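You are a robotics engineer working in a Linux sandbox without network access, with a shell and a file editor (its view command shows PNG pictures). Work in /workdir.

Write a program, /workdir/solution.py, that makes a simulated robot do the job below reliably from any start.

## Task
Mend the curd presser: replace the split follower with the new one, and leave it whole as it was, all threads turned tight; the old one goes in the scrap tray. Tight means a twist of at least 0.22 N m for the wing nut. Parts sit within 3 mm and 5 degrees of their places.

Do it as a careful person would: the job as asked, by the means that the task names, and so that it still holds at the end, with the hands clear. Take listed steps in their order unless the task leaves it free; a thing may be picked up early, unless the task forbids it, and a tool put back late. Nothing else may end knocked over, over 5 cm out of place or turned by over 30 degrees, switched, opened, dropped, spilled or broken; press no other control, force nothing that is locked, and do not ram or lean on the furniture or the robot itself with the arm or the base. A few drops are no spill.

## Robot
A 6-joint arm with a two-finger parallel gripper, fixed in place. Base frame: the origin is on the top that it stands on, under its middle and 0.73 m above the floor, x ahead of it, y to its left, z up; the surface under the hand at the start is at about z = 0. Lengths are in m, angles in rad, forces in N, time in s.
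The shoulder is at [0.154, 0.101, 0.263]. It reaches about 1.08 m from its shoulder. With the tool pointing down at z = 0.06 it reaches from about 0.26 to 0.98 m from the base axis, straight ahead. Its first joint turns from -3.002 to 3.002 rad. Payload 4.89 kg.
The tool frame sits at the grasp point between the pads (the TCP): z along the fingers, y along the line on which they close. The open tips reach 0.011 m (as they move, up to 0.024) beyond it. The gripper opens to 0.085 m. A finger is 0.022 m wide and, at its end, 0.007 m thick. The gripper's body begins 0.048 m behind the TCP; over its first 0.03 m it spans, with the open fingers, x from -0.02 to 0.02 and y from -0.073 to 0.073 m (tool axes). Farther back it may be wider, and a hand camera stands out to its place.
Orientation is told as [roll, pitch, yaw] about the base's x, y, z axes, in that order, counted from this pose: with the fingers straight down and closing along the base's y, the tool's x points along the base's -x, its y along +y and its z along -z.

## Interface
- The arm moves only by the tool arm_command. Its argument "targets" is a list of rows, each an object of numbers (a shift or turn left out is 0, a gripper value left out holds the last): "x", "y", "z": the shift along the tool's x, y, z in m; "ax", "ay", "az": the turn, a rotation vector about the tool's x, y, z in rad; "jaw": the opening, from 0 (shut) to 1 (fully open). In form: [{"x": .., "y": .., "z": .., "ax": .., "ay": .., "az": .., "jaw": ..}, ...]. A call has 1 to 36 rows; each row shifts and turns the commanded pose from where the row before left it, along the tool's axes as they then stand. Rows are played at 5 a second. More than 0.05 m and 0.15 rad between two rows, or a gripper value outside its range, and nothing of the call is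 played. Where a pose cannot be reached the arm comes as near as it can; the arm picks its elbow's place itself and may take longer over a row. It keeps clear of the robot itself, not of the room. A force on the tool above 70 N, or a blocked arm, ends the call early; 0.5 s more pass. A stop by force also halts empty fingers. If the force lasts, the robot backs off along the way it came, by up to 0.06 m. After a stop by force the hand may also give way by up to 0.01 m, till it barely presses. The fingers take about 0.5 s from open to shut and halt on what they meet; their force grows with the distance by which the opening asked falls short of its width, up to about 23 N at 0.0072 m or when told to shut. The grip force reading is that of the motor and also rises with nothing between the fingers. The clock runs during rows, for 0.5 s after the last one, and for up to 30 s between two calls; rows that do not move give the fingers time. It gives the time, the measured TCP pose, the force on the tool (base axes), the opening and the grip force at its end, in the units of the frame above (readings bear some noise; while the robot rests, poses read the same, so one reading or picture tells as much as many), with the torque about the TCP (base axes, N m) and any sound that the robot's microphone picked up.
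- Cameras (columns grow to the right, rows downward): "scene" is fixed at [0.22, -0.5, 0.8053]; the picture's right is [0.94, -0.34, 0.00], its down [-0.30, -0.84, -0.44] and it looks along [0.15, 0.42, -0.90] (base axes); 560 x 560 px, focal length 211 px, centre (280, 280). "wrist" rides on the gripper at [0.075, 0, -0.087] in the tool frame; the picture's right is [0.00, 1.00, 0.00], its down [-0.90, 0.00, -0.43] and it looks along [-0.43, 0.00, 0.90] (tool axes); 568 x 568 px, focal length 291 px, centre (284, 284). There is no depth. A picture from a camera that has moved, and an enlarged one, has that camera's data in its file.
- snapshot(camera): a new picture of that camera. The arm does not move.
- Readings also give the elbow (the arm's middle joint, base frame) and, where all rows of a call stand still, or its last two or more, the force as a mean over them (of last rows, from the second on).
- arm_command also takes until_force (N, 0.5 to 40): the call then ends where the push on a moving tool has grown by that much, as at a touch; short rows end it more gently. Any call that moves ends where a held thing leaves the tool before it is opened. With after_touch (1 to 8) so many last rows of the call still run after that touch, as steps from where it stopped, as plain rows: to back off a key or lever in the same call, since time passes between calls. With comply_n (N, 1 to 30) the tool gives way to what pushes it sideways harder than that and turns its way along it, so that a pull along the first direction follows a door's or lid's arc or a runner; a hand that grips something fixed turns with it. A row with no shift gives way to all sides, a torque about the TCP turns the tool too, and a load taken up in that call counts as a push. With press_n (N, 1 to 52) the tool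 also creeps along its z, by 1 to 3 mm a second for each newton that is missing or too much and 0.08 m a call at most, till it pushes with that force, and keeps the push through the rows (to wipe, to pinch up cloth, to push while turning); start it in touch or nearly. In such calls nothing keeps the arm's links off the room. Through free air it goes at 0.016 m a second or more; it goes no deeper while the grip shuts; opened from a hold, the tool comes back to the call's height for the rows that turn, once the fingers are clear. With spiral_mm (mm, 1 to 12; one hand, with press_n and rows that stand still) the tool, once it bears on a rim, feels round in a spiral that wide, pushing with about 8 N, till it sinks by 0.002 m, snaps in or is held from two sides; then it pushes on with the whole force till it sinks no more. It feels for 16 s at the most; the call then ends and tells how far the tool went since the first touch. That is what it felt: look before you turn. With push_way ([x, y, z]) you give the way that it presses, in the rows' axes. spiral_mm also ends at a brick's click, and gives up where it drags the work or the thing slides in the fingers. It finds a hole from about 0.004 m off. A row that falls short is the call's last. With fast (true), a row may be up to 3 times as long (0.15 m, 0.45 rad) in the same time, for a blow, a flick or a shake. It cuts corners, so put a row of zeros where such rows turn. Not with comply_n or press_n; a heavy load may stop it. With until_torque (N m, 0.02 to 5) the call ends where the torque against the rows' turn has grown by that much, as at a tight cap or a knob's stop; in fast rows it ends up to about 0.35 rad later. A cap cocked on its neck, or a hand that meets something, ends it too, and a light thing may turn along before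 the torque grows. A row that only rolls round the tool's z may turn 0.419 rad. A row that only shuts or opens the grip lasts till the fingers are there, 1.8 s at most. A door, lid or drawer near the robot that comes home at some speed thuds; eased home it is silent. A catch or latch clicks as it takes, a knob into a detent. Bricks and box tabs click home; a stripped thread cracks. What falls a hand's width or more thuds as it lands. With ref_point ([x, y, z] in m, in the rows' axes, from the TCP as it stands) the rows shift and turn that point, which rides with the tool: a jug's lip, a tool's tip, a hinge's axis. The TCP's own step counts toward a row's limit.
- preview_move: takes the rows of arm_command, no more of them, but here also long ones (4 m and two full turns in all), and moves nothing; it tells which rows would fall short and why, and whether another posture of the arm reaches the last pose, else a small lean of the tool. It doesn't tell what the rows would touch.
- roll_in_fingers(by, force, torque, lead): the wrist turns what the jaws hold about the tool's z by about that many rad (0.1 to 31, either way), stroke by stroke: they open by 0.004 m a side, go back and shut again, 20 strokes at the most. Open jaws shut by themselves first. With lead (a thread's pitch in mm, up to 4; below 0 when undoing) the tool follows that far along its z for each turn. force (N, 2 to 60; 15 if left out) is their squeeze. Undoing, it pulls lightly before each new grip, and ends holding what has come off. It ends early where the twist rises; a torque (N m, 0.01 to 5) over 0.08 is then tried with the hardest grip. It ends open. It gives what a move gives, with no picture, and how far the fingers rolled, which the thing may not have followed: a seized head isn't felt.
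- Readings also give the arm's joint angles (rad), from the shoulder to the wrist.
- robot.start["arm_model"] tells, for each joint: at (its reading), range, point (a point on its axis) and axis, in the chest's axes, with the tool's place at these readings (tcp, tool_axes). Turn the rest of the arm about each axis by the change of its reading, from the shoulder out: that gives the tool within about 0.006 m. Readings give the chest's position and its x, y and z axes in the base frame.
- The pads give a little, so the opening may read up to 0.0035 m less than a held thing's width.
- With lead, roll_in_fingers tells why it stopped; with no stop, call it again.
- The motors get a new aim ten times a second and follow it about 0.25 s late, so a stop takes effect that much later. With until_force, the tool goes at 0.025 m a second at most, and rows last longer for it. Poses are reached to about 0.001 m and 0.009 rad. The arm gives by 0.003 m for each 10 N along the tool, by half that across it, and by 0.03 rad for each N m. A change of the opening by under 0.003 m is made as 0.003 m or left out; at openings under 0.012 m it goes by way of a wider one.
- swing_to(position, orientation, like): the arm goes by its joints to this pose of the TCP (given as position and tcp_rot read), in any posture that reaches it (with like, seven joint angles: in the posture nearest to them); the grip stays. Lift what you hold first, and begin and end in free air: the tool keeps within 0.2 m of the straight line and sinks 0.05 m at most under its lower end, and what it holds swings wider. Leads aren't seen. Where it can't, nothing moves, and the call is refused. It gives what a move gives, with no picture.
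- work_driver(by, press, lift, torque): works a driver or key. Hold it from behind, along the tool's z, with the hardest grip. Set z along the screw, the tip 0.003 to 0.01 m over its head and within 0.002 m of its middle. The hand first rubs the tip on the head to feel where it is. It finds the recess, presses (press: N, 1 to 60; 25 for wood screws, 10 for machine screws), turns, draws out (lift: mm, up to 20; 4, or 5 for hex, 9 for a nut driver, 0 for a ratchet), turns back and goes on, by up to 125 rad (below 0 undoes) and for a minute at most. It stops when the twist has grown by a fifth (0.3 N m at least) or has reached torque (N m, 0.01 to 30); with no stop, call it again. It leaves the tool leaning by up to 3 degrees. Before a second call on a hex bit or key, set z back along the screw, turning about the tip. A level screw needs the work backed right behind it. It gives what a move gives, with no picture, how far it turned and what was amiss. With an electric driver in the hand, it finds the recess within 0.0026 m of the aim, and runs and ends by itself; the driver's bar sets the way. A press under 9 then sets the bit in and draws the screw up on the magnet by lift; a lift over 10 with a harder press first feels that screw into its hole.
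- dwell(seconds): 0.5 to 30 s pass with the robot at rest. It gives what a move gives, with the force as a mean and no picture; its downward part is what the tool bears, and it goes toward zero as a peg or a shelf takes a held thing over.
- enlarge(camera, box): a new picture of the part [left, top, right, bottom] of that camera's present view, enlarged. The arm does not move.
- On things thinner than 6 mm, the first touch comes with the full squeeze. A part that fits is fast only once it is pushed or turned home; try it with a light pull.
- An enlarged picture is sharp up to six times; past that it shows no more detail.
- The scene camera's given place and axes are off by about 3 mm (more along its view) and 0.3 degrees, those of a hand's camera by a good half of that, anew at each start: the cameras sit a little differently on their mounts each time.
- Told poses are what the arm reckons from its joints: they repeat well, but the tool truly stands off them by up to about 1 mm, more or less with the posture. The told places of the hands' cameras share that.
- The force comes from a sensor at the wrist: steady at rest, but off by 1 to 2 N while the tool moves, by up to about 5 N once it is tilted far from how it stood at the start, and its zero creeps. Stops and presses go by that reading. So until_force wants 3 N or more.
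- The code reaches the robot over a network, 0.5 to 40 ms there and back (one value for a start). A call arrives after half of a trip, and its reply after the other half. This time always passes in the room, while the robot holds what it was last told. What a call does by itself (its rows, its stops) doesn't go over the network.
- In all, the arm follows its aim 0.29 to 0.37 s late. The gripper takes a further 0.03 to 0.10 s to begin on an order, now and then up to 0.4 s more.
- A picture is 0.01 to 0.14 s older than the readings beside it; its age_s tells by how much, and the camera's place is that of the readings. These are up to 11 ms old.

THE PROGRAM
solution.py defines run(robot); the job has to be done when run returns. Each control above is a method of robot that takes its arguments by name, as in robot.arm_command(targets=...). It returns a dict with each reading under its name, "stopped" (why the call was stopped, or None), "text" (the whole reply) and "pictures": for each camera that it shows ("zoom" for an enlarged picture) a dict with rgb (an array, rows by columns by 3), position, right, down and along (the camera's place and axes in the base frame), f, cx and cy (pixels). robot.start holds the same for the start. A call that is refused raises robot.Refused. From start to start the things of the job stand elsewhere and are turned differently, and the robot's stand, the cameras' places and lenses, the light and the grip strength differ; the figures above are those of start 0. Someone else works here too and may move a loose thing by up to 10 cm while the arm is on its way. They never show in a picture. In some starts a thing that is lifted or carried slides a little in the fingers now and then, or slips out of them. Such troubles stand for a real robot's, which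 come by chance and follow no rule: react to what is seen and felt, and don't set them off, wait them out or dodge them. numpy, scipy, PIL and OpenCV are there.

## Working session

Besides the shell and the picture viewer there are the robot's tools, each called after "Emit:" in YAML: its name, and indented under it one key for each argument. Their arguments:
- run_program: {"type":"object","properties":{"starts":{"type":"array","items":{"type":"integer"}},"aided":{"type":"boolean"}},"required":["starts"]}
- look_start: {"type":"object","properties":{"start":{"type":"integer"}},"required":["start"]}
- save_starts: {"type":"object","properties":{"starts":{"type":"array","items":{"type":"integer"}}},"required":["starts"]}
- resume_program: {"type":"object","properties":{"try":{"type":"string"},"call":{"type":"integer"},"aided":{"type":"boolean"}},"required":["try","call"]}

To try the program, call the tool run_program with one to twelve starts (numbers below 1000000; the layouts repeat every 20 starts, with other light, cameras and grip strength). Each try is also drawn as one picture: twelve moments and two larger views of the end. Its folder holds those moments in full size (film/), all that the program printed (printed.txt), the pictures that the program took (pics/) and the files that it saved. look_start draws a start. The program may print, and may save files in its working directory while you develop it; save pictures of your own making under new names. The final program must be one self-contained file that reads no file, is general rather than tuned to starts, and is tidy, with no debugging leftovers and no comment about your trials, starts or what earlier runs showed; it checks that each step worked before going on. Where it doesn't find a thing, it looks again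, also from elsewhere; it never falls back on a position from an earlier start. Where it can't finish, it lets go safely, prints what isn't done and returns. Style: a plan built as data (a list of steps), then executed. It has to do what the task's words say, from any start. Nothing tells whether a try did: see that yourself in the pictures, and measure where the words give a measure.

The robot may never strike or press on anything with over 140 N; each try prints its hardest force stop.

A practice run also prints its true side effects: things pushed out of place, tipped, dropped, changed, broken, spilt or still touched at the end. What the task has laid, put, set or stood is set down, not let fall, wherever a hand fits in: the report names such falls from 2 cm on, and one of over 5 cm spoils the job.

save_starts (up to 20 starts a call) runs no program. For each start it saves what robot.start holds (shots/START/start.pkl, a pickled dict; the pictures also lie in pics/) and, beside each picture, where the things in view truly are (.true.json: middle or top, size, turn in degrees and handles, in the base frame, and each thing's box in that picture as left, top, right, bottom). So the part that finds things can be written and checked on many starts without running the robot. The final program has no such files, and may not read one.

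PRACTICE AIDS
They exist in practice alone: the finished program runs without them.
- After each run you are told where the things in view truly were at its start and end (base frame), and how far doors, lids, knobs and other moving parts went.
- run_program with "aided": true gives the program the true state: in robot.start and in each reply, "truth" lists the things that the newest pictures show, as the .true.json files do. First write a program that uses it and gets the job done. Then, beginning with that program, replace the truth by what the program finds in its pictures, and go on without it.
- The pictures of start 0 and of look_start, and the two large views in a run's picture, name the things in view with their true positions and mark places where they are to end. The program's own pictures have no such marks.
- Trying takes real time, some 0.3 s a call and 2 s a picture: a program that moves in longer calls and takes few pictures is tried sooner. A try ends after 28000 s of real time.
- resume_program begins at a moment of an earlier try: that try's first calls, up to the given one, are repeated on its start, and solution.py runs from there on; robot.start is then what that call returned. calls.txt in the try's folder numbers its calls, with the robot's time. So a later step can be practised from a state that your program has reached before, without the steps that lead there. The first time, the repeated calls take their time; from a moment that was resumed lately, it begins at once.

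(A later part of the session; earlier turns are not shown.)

```bash
cd /workdir; ls; ls dev runs; wc -l dev/*.py; cat dev/build.sh; cat dev/p1_vision.py
```

```text
dev
pics
runs
shots
solution.py
start0
dev:
base.py
build.sh
mont.py
p1_vision.py
p2_seek.py
p3_arm.py
p4_job.py
p9_dev.py
t_bench.py
t_cal.py
t_cal2.py
t_col.py
t_dims.py
t_leaf.py
t_off.py
t_seek.py
t_seek2.py
tools.py
x_thread.py
x_thread2.py

runs:
002_start1
003_start5
004_start5
005_start5
006_start5
007_start5
008_start5
009_start0
009_start13
009_start17
009_start2
009_start5
009_start6
010_start15
010_start17
010_start9
011_start2
011_start5
012_start2
012_start5
013_start0
013_start13
013_start2
013_start5
   52 dev/base.py
   15 dev/mont.py
  375 dev/p1_vision.py
  124 dev/p2_seek.py
  164 dev/p3_arm.py
  531 dev/p4_job.py
   72 dev/p9_dev.py
   19 dev/t_bench.py
   25 dev/t_cal.py
   14 dev/t_cal2.py
   15 dev/t_col.py
   62 dev/t_dims.py
   17 dev/t_leaf.py
   21 dev/t_off.py
   15 dev/t_seek.py
   25 dev/t_seek2.py
   35 dev/tools.py
   33 dev/x_thread.py
   37 dev/x_thread2.py
 1651 total
#!/bin/bash
# build.sh [extra parts...]
cd /workdir/dev; cat p1_vision.py p2_seek.py p3_arm.py p4_job.py "$@" > ../solution.py; python3 -c "import ast;ast.parse(open('/workdir/solution.py').read())"; python3 -m pyflakes ../solution.py 2>/dev/null; wc -l ../solution.py
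"""Mend the curd presser: swap its split follower for the new one and close it up again.

Things are found by fitting their known shapes to the edges in the pictures. All poses are
4 x 4 matrices in the base frame, unless a name says otherwise; lengths are in metres.
"""
import math

import cv2
import numpy as np
from scipy.ndimage import distance_transform_edt
from scipy.spatial import ConvexHull
from scipy.spatial.transform import Rotation

PI = math.pi
MM = 0.001
UP = np.array([0.0, 0.0, 1.0])


class Trouble(Exception):
    """A step did not work out and cannot be put right."""


# ------------------------------------------------------------------------------------ poses

def shift(x=0.0, y=0.0, z=0.0):
    pose = np.eye(4)
    pose[:3, 3] = x, y, z
    return pose


def turn(x=0.0, y=0.0, z=0.0):
    pose = np.eye(4)
    pose[:3, :3] = Rotation.from_rotvec([x, y, z]).as_matrix()
    return pose


def nudge(six):
    """The small motion given by three shifts and a rotation vector."""
    return shift(*six[:3]) @ turn(*six[3:])


def apply(pose, points):
    return np.asarray(points) @ pose[:3, :3].T + pose[:3, 3]


def inverse(pose):
    return np.linalg.inv(pose)


def heading(pose):
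    return math.atan2(pose[1, 0], pose[0, 0])


def tilt(pose):
    return math.acos(min(1.0, max(-1.0, pose[2, 2])))


def wrap(angle, period=2 * PI):
    return (angle + period / 2) % period - period / 2


def level(position, yaw):
    return shift(*position) @ turn(z=yaw)


def at_height(pose, z):
    return shift(z=z - pose[2, 3]) @ pose


def apart(one, other):
    """The level distance between two poses."""
    return float(np.linalg.norm(one[:2, 3] - other[:2, 3]))


# ----------------------------------------------------------------------------------- shapes

class Shape:
    """Convex solids, and points along their edges: place, direction and the two face normals."""

    def __init__(self, solids=(), edges=(), rounded=()):
        self.solids = list(solids)
        self.edges = np.array(edges, float).reshape(-1, 4, 3)
        self.rounded = np.array(rounded, bool)
        self.planes = [np.unique(ConvexHull(s).equations.round(7), axis=0) for s in self.solids]

    def __add__(self, other):
        return Shape(self.solids + other.solids, np.concatenate([self.edges, other.edges]),
                     np.concatenate([self.rounded, other.rounded]))

    def at(self, pose):
        edges = self.edges @ pose[:3, :3].T
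        edges[:, 0] += pose[:3, 3]
        return Shape([apply(pose, s) for s in self.solids], edges, self.rounded)

    def corners(self):
        return np.concatenate(self.solids)

    def hides(self, eye, points):
        """Which of the points lie in a solid or behind one, seen from the eye."""
        hidden = np.zeros(len(points), bool)
        for planes in self.planes:
            start = planes[:, :3] @ eye + planes[:, 3] + 0.2 * MM
            end = points @ planes[:, :3].T + planes[:, 3] + 0.2 * MM
            cut = start / np.where(np.abs(start - end) < 1e-12, 1e-12, start - end)
            enter = np.where(start > 0, cut, 0.0).max(axis=1)
            leave = np.where(end > 0, cut, 1.0).min(axis=1)
            hidden |= (enter < leave) & ~((start > 0) & (end > 0)).any(axis=1)
        return hidden

    def visible(self, eye):
        """The points and directions of the edges that show from the eye."""
        facing = np.einsum("ijk,ik->ij", self.edges[:, 2:], eye - self.edges[:, 0]) > 0
        edges = self.edges[np.where(self.rounded, facing.sum(axis=1) == 1, facing.any(axis=1))]
        edges = edges[~self.hides(eye, edges[:, 0])]
        return edges[:, 0], edges[:, 1]


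def prism(foot, top, spacing):
    """The solid between two matching polygons, with edge points about `spacing` apart."""
    foot, top = np.array(foot, float), np.array(top, float)
    middle = (foot.mean(axis=0) + top.mean(axis=0)) / 2

    def normal(a, b, c):
        n = np.cross(b - a, c - a)
        return n / np.linalg.norm(n) * np.sign(n @ (a - middle))

    sides = [normal(foot[i - 1], foot[i], top[i]) for i in range(len(foot))]
    edges, rounded = [], []
    for i, side in enumerate(sides):
        for a, b, face in ((foot[i - 1], foot[i], normal(*foot[:3])),
                           (top[i - 1], top[i], normal(*top[:3])),
                           (foot[i - 1], top[i - 1], sides[i - 1])):
            length = np.linalg.norm(b - a)
            count = max(1, round(length / spacing))
            for part in (np.arange(count) + 0.5) / count:
                edges.append([a + part * (b - a), (b - a) / length, side, face])
                rounded.append(side @ face > 0.95)
    return Shape([np.concatenate([foot, top])], edges, rounded)


def block(length, width, low, high, spacing=1.0, flare=0.0):
    signs = ((-1, -1), (1, -1), (1, 1), (-1, 1))
    return prism([(i * (length / 2 - flare), j * (width / 2 - flare), low) for i, j in signs],
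                 [(i * length / 2, j * width / 2, high) for i, j in signs], spacing)


def circle(radius, z, count):
    angles = np.arange(count) * 2 * PI / count
    return np.stack([radius * np.cos(angles), radius * np.sin(angles), np.full(count, z)], axis=1)


def drum(foot_radius, top_radius, low, high, spacing, count=48):
    return prism(circle(foot_radius, low, count), circle(top_radius, high, count), spacing)


def rim(radius, z, count, facing=1):
    """The round edge of a hole in a level face."""
    edges = [[p, np.cross(UP, p) / radius, facing * UP, facing * UP]
             for p in circle(radius, z, count)]
    return Shape([], edges, [False] * count)


def both_ends(shape):
    return shape + shape.at(turn(z=PI))


STUD_X = 0.085           # the studs stand this far from the presser's middle
STUD_TOP = 0.1745
BOARD_TOP = 0.020
MOULD_TOP = 0.099
CURD_TOP = 0.072
BAR_FOOT = 0.138
NUT_SEAT = 0.156
THREAD = 0.0072          # how far a nut travels between its seat and the thread's start
PITCH = 0.00125
TRAY_FLOOR = 0.004

WING_OUTLINE = ((6, 9), (13, 21), (19.6, 21), (20.9, 13), (13.8, 4.2), (6, 2))
WING = prism([(x * MM, -1.9 * MM, z * MM) for x, z in WING_OUTLINE],
             [(x * MM, 1.9 * MM, z * MM) for x, z in WING_OUTLINE], 1.5 * MM)
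NUT = (drum(0.009, 0.0075, 0, 0.011, 1.5 * MM, 36) + both_ends(WING)
       + rim(0.0044, 0.011, 24) + rim(0.0044, 0, 24, -1))
BAR = block(0.216, 0.036, 0, 0.018, 4 * MM) + both_ends(
    (rim(0.0053, 0.018, 20) + rim(0.0053, 0, 20, -1)).at(shift(STUD_X)))
FOLLOWER = drum(0.0499, 0.0499, 0.001, 0.0125, 5 * MM, 64) + drum(0.0176, 0.0176, 0.012, 0.0655, 5 * MM)
TRAY = block(0.170, 0.150, 0, 0.028, 8 * MM, flare=0.002)
STUD = drum(0.004, 0.004, BOARD_TOP, STUD_TOP - 0.003, 8 * MM, 20) + drum(
    0.0033, 0.0031, STUD_TOP - 0.003, STUD_TOP, 3 * MM, 20)
STUDS = both_ends(STUD.at(shift(STUD_X)))
MOULD = drum(0.055, 0.055, 0.024, MOULD_TOP, 6 * MM, 64) + rim(0.052, MOULD_TOP, 64)
MOULD_WALL = sum((block(0.004, 0.022, BOARD_TOP, MOULD_TOP + MM).at(turn(z=k * PI / 8) @ shift(0.0535))
                  for k in range(16)), Shape())
FRAME = block(0.230, 0.150, 0, BOARD_TOP, 5 * MM) + STUDS + MOULD
PRESSER = FRAME + BAR.at(shift(z=BAR_FOOT)) + both_ends(NUT.at(shift(STUD_X, 0, NUT_SEAT)))

FULL_GAP = 0.085


def tip_reach(gap):
    """How far the fingertips reach beyond the TCP at this opening."""
    return math.sqrt(0.057 ** 2 - (gap / 2 - 0.0052) ** 2) - 0.033


def gripper(gap):
    """Blocks, in the hand's frame, that cover what the gripper hides from its camera."""
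    tip = -tip_reach(gap)
    finger = block(0.025, 0.017, tip - MM, tip + 0.045).at(shift(y=gap / 2 + 0.0075))
    link = block(0.040, 0.060, tip + 0.036, 0.090).at(shift(y=gap / 2 + 0.026))
    return both_ends(finger + link) + block(0.046, 0.150, 0.046, 0.150)


# --------------------------------------------------------------------------------- pictures

def told_camera(picture):
    axes = np.column_stack([picture["right"], picture["down"], picture["along"]])
    camera = shift(*picture["position"])
    camera[:3, :3] = Rotation.from_matrix(axes).as_matrix()
    return camera


class View:
    """A picture, the pose of its camera, and the solids that stand in its way."""

    def __init__(self, picture, camera=None, screen=Shape()):
        self.rgb = np.asarray(picture["rgb"], np.float32)[..., :3]
        self.focal = picture["f"]
        self.centre = np.array([picture["cx"], picture["cy"]]) - 0.5
        self.told = self.camera = told_camera(picture) if camera is None else camera
        self.screen = screen
        self.smooth = cv2.GaussianBlur(self.rgb, (0, 0), 0.8)
        self.tone = np.log(self.smooth + 25.0)

    @property
    def eye(self):
        return self.camera[:3, 3]

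    def project(self, points, camera=None):
        camera = self.camera if camera is None else camera
        local = (np.asarray(points) - camera[:3, 3]) @ camera[:3, :3]
        return self.centre + self.focal * local[..., :2] / np.maximum(local[..., 2:], 1e-3)

    def ground(self, pixel, z):
        """Where the ray through a pixel meets the height z; None if it does not."""
        ray = self.camera[:3, :3] @ np.append((np.asarray(pixel) - self.centre) / self.focal, 1)
        return self.eye + ray * (z - self.eye[2]) / ray[2] if ray[2] < -0.05 else None

    def scale(self, point):
        """Pixels for each metre at this point."""
        return self.focal / max(0.02, (point - self.eye) @ self.camera[:3, 2])

    def shows(self, points, margin=3):
        pixels = self.project(points)
        inside = (pixels > margin) & (pixels < np.array(self.rgb.shape[1::-1]) - 1 - margin)
        return inside.all(axis=1) & ~self.screen.hides(self.eye, points)

    def paint(self, likeness, unknown):
        """The picture's `likeness`, with the value `unknown` where the screen hides the scene."""
        height, width = likeness.shape
        pixels = np.stack(np.meshgrid(np.arange(2, width, 4), np.arange(2, height, 4)), axis=-1)
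        rays = np.insert((pixels.reshape(-1, 2) - self.centre) / self.focal, 2, 1, axis=1)
        hidden = self.screen.hides(self.eye, apply(self.camera, rays)).reshape(pixels.shape[:2])
        hidden = cv2.resize(hidden.astype(np.uint8), (width, height), interpolation=cv2.INTER_NEAREST)
        return np.where(hidden, np.float32(unknown), likeness.astype(np.float32))


def sample(image, pixels):
    pixels = pixels.astype(np.float32)
    return cv2.remap(image, pixels[..., 0], pixels[..., 1], cv2.INTER_LINEAR,
                     borderMode=cv2.BORDER_REPLICATE)


def match_edges(view, shape, pose, reach):
    """Looks across each visible edge, up to `reach` metres, for the picture's own edge.

    Gives the edge points (in the shape's frame), their normals in the picture, the pixels
    found and a weight, which is 0 where there was no edge to be seen.
    """
    points, directions = shape.visible(apply(inverse(pose), view.eye))
    shown = view.shows(apply(pose, points))
    points, directions = points[shown], directions[shown]
    if not len(points):
        return points, np.zeros((0, 2)), np.zeros((0, 2)), np.zeros(0)
    pixels = view.project(apply(pose, points))
    along = view.project(apply(pose, points + 1e-4 * directions)) - pixels
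    along /= np.linalg.norm(along, axis=1, keepdims=True) + 1e-12
    across = along[:, ::-1] * [1, -1]
    span = int(np.clip(reach * view.scale(pose[:3, 3]), 3, 60))
    steps = np.arange(-span - 2, span + 3)
    lines = pixels[:, None] + steps[:, None] * across[:, None]
    profile = sum(sample(view.tone, lines + k * along[:, None]) for k in (-1.5, 0, 1.5)) / 3
    slope = np.linalg.norm(profile[:, 2:] - profile[:, :-2], axis=2) / 2
    inner = slope[:, 1:-1]
    peaks = (inner >= slope[:, :-2]) & (inner > slope[:, 2:])
    nearness = np.exp(-1.5 * (steps[2:-2] / span) ** 2)
    best = np.argmax(peaks * np.sqrt(inner) * nearness, axis=1)
    rows = np.arange(len(best))
    left, peak, right = (slope[rows, best + k] for k in range(3))
    offset = best - span + np.clip(0.5 * (left - right) / (left - 2 * peak + right - 1e-9), -1, 1)
    weight = np.clip((peak - 0.02) / 0.06, 0, 1) * peaks[rows, best]
    return points, across, pixels + offset[:, None] * across, weight


def adjust(views, shape, model, spread, reaches):
    """Fits the numbers of `model(numbers, view) -> (pose, camera)` to the views' edges.

    `spread` tells how far each number may be expected from 0; `reaches` narrows the search.
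    """
    spread = np.array(spread, float)
    unit = np.eye(len(spread))
    scaled = np.zeros(len(spread))
    for reach in np.repeat(reaches, 2):
        misses, slopes, weights, slacks = [], [], [], []
        for view in views:
            pose, view.camera = model(scaled * spread, view)
            points, across, found, weight = match_edges(view, shape, pose, reach)
            tried = [model((scaled + step) * spread, view) for step in (0, *(0.01 * unit))]
            miss = np.array([((view.project(apply(there, points), camera) - found) * across).sum(1)
                             for there, camera in tried])
            misses.append(miss[0])
            slopes.append((miss[1:] - miss[0]).T / 0.01)
            weights.append(weight)
            slacks.append(np.full(len(weight), max(0.6, 0.4 * reach * view.scale(pose[:3, 3]))))
        miss, slope, weight, slack = map(np.concatenate, (misses, slopes, weights, slacks))
        step = np.zeros(len(spread))
        for _ in range(6):
            trust = weight / (slack ** 2 + (miss + slope @ step) ** 2)
            step = -np.linalg.solve(slope.T * trust @ slope + unit, slope.T * trust @ miss + scaled)
        scaled += step
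    return scaled * spread


LIKELY, SURE = 0.55, 0.75    # supports from which a fit is believed, and not bettered


def support(view, shape, pose):
    """The share of the shape's visible edge points that lie on an edge of the picture."""
    points, across, found, weight = match_edges(view, shape, pose, 0)
    if len(points) < 25:
        return 0.0
    miss = np.abs(((view.project(apply(pose, points)) - found) * across).sum(axis=1))
    slack = max(1.2, 0.25 * MM * view.scale(pose[:3, 3]))
    return float(np.mean(np.minimum(1, 2 * weight) * (miss < slack)))


def fit(view, shape, pose, spread, reaches, axes=np.eye(4)):
    """Refines a pose; `spread` holds its three shifts and three turns along `axes`."""
    pivot = axes.copy()
    pivot[:3, 3] = apply(pose, shape.corners().mean(axis=0))
    rest = inverse(pivot) @ pose

    def model(six, seen):
        return pivot @ nudge(six) @ rest, seen.camera

    return model(adjust([view], shape, model, spread, reaches), view)[0]


def best_fit(view, shape, guesses, spread, reaches, axes=np.eye(4)):
    """Refines guesses until one fits very well; gives the best one's support and pose."""
    best = 0.0, None
    for guess in guesses:
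        pose = fit(view, shape, guess, spread, reaches, axes)
        best = max(best, (support(view, shape, pose), pose), key=lambda entry: entry[0])
        if best[0] > SURE:
            break
    return best


def calibrate(views, presser):
    """Fits the presser's pose and the hand camera's mount to views from several sides."""
    def model(numbers, view):
        return (presser @ shift(*numbers[:2]) @ turn(z=numbers[2]), view.told @ nudge(numbers[3:]))

    numbers = adjust(views, PRESSER, model, [0.01, 0.01, 0.05] + [0.002] * 3 + [0.004] * 3,
                     (6 * MM, 4 * MM, 3 * MM, 2 * MM, 1.5 * MM, MM))
    return model(numbers, views[0])[0], nudge(numbers[3:])
```

```bash
cd /workdir; cat dev/p2_seek.py dev/p3_arm.py
```

```text
# ---------------------------------------------------------------------------------- colours

def ramp(values, low, high):
    return np.clip((values - low) / (high - low), 0, 1)


def warmth(rgb):
    return (rgb[..., 0] - rgb[..., 2]) / (rgb.sum(axis=-1) + 30)


def redness(rgb):
    return (rgb[..., 0] - rgb[..., 1]) / (rgb.sum(axis=-1) + 30)


def red(rgb):
    return ramp(redness(rgb), 0.26, 0.36)


def brown(rgb):
    """How much a colour is like wood or brass, as against the blue bench and the red tray."""
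    return ramp(warmth(rgb), 0.04, 0.14) * (1 - red(rgb))


def look_up(image, pixels, outside=0.0):
    columns, rows = np.moveaxis(np.rint(np.clip(pixels, -1, 1e4)).astype(int), -1, 0)
    inside = (columns >= 0) & (columns < image.shape[1]) & (rows >= 0) & (rows < image.shape[0])
    return np.where(inside, image[rows * inside, columns * inside], outside)


def lattice(centre, radius, step):
    line = np.arange(-radius, radius + step / 2, step)
    x, y = np.meshgrid(centre[0] + line, centre[1] + line)
    return np.stack([x, y, np.zeros_like(x)], axis=-1)


class Kind:
    """What a thing looks like. `period` is the turn after which it looks the same (0: round)."""

    def __init__(self, shape, colour, period, margin, coloured=None):
        self.shape, self.colour, self.period, self.margin = shape, colour, period, margin
        mixes = np.random.default_rng(0)
        self.inner = np.concatenate([
            mixes.dirichlet(np.full(len(solid), 1.5 / len(solid)), 24) @ solid
            for solid in (coloured or shape).solids])

    def surround(self, rest):
        """Evenly spaced points on the ground round the thing, when it lies in the pose `rest`."""
        corners = apply(rest, self.shape.corners())
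        ways = circle(1, 0, 72)
        ring = corners[np.argmax(corners @ ways.T, axis=0)] + self.margin * ways
        ring[:, 2] = corners[:, 2].min()
        ring = np.concatenate([ring, ring[:1]])
        way = np.cumsum(np.linalg.norm(np.diff(ring, axis=0, prepend=ring[:1]), axis=1))
        stops = np.linspace(0, way[-1], 48, endpoint=False)
        return np.stack([np.interp(stops, way, column) for column in ring.T], axis=1)

    def spread(self, across, turned):
        """How far a thing that stands on a known level may be off its guessed pose."""
        return across, across, 0, 0, 0, turned if self.period else 0


PRESSER_KIND = Kind(PRESSER, brown, PI, 0.025, BAR.at(shift(z=BAR_FOOT)) + both_ends(
    block(0.050, 0.150, 0, BOARD_TOP).at(shift(0.090))))
TRAY_KIND = Kind(TRAY, red, PI, 0.012)
FOLLOWER_KIND = Kind(FOLLOWER, brown, 0, 0.012)
BAR_KIND = Kind(BAR, brown, PI, 0.012)
NUT_KIND = Kind(NUT, brown, PI, 0.007)


def seek(view, kind, centre, radius, rest=np.eye(4), count=6):
    """The likeliest poses of a thing near `centre`, by its colour and that of the ground."""
    likeness = view.paint(kind.colour(view.smooth), 0.5)
    inner, outer = apply(rest, kind.inner), kind.surround(rest)
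    places = lattice(centre, radius, kind.margin / 3).reshape(-1, 3)
    near = cv2.dilate(likeness, np.ones((7, 7), np.uint8))
    places = places[look_up(near, view.project(places + [0, 0, np.median(inner[:, 2])])) > 0.6]
    period = kind.period if tilt(rest) < 0.01 else 2 * PI
    yaws = np.arange(0, period, PI / 18) if period else [0.0]
    scores = np.zeros((len(yaws), len(places)))
    for row, yaw in enumerate(yaws):
        own, ground = (look_up(likeness, view.project(places[:, None] + apply(turn(z=yaw), p)), 0.5)
                       .mean(axis=1) for p in (inner, outer))
        scores[row] = own * (1 - ground)
    found = []
    while len(found) < count and scores.size and scores.max() > 0.45:
        row, column = np.unravel_index(scores.argmax(), scores.shape)
        found.append(level(places[column], yaws[row]) @ rest)
        scores[:, np.linalg.norm(places - places[column], axis=1) < 3 * kind.margin] = 0
    return found


def sight(view, kind, centre, radius, rests=(np.eye(4),), taken=()):
    """The pose of a thing near `centre`, but not at a `taken` pose; None if none is seen."""
    guesses = [pose for rest in rests for pose in seek(view, kind, centre, radius, rest)
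               if all(apart(pose, other) > 0.015 or abs(pose[2, 3] - other[2, 3]) > 0.015
                      for other in taken)]
    grade, pose = best_fit(view, kind.shape, guesses, kind.spread(kind.margin, 0.2),
                           kind.margin * np.array([0.6, 0.4, 0.2, 0.1]))
    return pose if grade > LIKELY else None


class Ground:
    """A map of the bare bench round a place, from one picture; x and y follow `frame`."""

    STEP = 0.005

    def __init__(self, view, frame, radius):
        self.frame, self.radius = frame, radius
        self.cells = lattice((0, 0), radius, self.STEP)
        blurred = cv2.GaussianBlur(view.rgb, (0, 0), 2.0)
        pixels = view.project(apply(frame, self.cells))
        warm = look_up(view.paint(warmth(blurred), np.nan), pixels, np.nan)
        self.bare = warm < np.nanpercentile(warm, 30) + 0.075

    def mark(self, pose, radius, bare):
        place = apply(inverse(self.frame), pose[:3, 3])
        self.bare[np.linalg.norm((self.cells - place)[..., :2], axis=-1) < radius] = bare

    def room(self, points):
        """How far each point, given in the map's frame, is from all that is not bare."""
        distances = distance_transform_edt(self.bare) * self.STEP
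        return look_up(distances, (points[..., :2] + self.radius) / self.STEP)


# ---------------------------------------------------------------------------------- the arm

TRAVEL = 0.26            # with the TCP this high, the hand and its load clear the presser
LOOKOUT = 0.36           # and this high, all else on the bench
TWIST_LIMIT = 2.85       # the last joint is kept within this angle


class Slipped(Exception):
    """What the fingers held has left them."""


class Arm:
    """Moves the hand, whose frame sits at the TCP with z up and x away from the camera."""

    def __init__(self, robot):
        self.robot = robot
        self.loaded = False
        self.read(robot.start)
        self.aim = self.hand
        model = robot.start["arm_model"]
        self.base = np.add(robot.start["chest position"], model["point"][0])[:2]
        self.offset = np.subtract(model["tcp"], model["point"][0]) @ model["axis"][1]
        self.mount = inverse(self.hand) @ told_camera(robot.start["pictures"]["wrist"])

    def read(self, reply):
        self.hand = shift(*reply["position"])
        self.hand[:3, :3] = Rotation.from_euler("xyz", reply["tcp_rot"]).as_matrix()
        self.gap = reply["finger_gap"]
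        self.joints = list(reply["joint angles"])
        self.torque = reply["torque"][2]
        if self.loaded and self.gap < 2 * MM:
            self.loaded = False
            self.aim = self.hand
            raise Slipped()

    def pause(self):
        self.read(self.robot.dwell(seconds=0.5))

    def radius(self, pose):
        return float(np.linalg.norm(pose[:2, 3] - self.base))

    def bearing(self, pose):
        """The first joint's angle with the hand at this pose."""
        x, y = pose[:2, 3] - self.base
        return math.atan2(y, x) - math.asin(self.offset / max(self.radius(pose), 0.2))

    def twist(self, pose):
        """The last joint's angle with the hand at this pose."""
        return wrap(self.joints[-1] + self.bearing(pose) - self.bearing(self.hand)
                    - heading(pose) + heading(self.hand))

    def easy(self, position, yaw=0.0, period=0):
        """The level hand at a position, turned to a like yaw that twists the wrist least."""
        twist = self.twist(level(position, yaw))
        return level(position, yaw + twist - (wrap(twist, period) if period else 0))

    def rows(self, start, goal, step, angle=0.14):
        """Rows along the straight line, turning the way round that the wrist allows."""
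        yaw = (wrap(self.bearing(goal) - self.bearing(start))
               - self.twist(goal) + self.twist(start))
        leans = [Rotation.from_matrix((turn(z=-heading(pose)) @ pose)[:3, :3]).as_rotvec()
                 for pose in (start, goal)]
        way = goal[:3, 3] - start[:3, 3]
        count = max(1, math.ceil(np.linalg.norm(way) / step),
                    math.ceil((abs(yaw) + np.linalg.norm(leans[1] - leans[0])) / angle))
        poses = [level(start[:3, 3] + part * way, heading(start) + part * yaw)
                 @ turn(*(leans[0] + part * (leans[1] - leans[0])))
                 for part in np.linspace(0, 1, count + 1)]
        return [as_row(inverse(a) @ b) for a, b in zip(poses, poses[1:])]

    def play(self, rows, **options):
        """Plays rows; tells whether they ran to their end."""
        for first in range(0, len(rows), 36):
            batch = rows[first:first + 36]
            reply = self.robot.arm_command(targets=batch, **options)
            self.read(reply)
            if reply["stopped"] or "out of reach" in reply["text"]:
                self.aim = self.hand
                return False
            for row in batch:
                self.aim = self.aim @ from_row(row)
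        return True

    def reaches(self, *poses):
        """Whether the arm can go along straight lines through these poses."""
        legs = zip((self.aim,) + poses, poses)
        rows = [row for start, goal in legs for row in self.rows(start, goal, 1.0, 1.0)]
        return "fall short" not in self.robot.preview_move(targets=rows)["text"]

    def move(self, goal):
        if not self.play(self.rows(self.aim, goal, 0.025 if self.loaded else 0.04)):
            self.pause()
            raise Trouble("the arm was stopped on its way")

    def rise(self, z):
        if self.aim[2, 3] < z - MM:
            self.move(at_height(self.aim, z))

    def travel(self, goal):
        """Goes to a pose, over the top of things unless it is close by."""
        if apart(self.aim, goal) > 0.025 or abs(self.twist(goal) - self.twist(self.aim)) > 0.5:
            self.rise(TRAVEL)
            over = at_height(goal, max(TRAVEL, goal[2, 3]))
            if apart(self.aim, goal) < 0.025 or self.reaches(over):
                self.move(over)
            else:
                self.swing(at_height(goal, max(LOOKOUT, goal[2, 3])))
        if not np.allclose(self.aim, goal, atol=1e-5):
            self.move(goal)

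    def swing(self, goal):
        self.rise(LOOKOUT)
        angles = Rotation.from_matrix(goal[:3, :3]).as_euler("xyz")
        like = [self.bearing(goal)] + self.joints[1:-1] + [self.twist(goal)]
        try:
            reply = self.robot.swing_to(position=goal[:3, 3].tolist(), orientation=angles.tolist(),
                                        like=[float(angle) for angle in like])
        except self.robot.Refused:
            raise Trouble("the arm cannot get there") from None
        self.read(reply)
        self.aim = self.hand if reply["stopped"] else goal
        if reply["stopped"]:
            raise Trouble("the arm was stopped on its way")

    def settle(self, goal, slack=0.9 * MM):
        """Goes to a pose close by, and trims it while the readings show it off by over `slack`."""
        self.move(goal)
        for _ in range(4):
            off = goal[:3, 3] - self.hand[:3, 3]
            lean = Rotation.from_matrix(self.hand[:3, :3].T @ goal[:3, :3]).as_rotvec()
            askew = np.linalg.norm(lean) > 0.014
            if np.linalg.norm(off * [1, 1, 0.6]) < slack and not askew:
                break
            self.aim = shift(*-0.6 * off) @ goal @ turn(*-0.7 * askew * lean)
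            self.move(goal)

    def feel(self, goal, force, step):
        """Goes to a pose till it meets something; tells whether it did."""
        start = self.aim
        if self.play(self.rows(start, goal, step), until_force=force):
            return False
        self.pause()
        way = goal[:3, 3] - start[:3, 3]
        self.aim = shift(*way * (way @ (self.hand - goal)[:3, 3]) / (way @ way)) @ goal
        return True

    def jaws(self, opening):
        self.loaded = False
        self.play([{"jaw": opening}])


def as_row(motion):
    """A motion along the hand's axes as a row along the tool's."""
    numbers = np.append(motion[:3, 3], Rotation.from_matrix(motion[:3, :3]).as_rotvec())
    return {name: float(sign * number) for (name, sign), number in zip(ROW_AXES.items(), numbers)}


def from_row(row):
    return nudge([sign * row.get(name, 0.0) for name, sign in ROW_AXES.items()])


ROW_AXES = {"x": -1, "y": 1, "z": -1, "ax": -1, "ay": 1, "az": -1}
```

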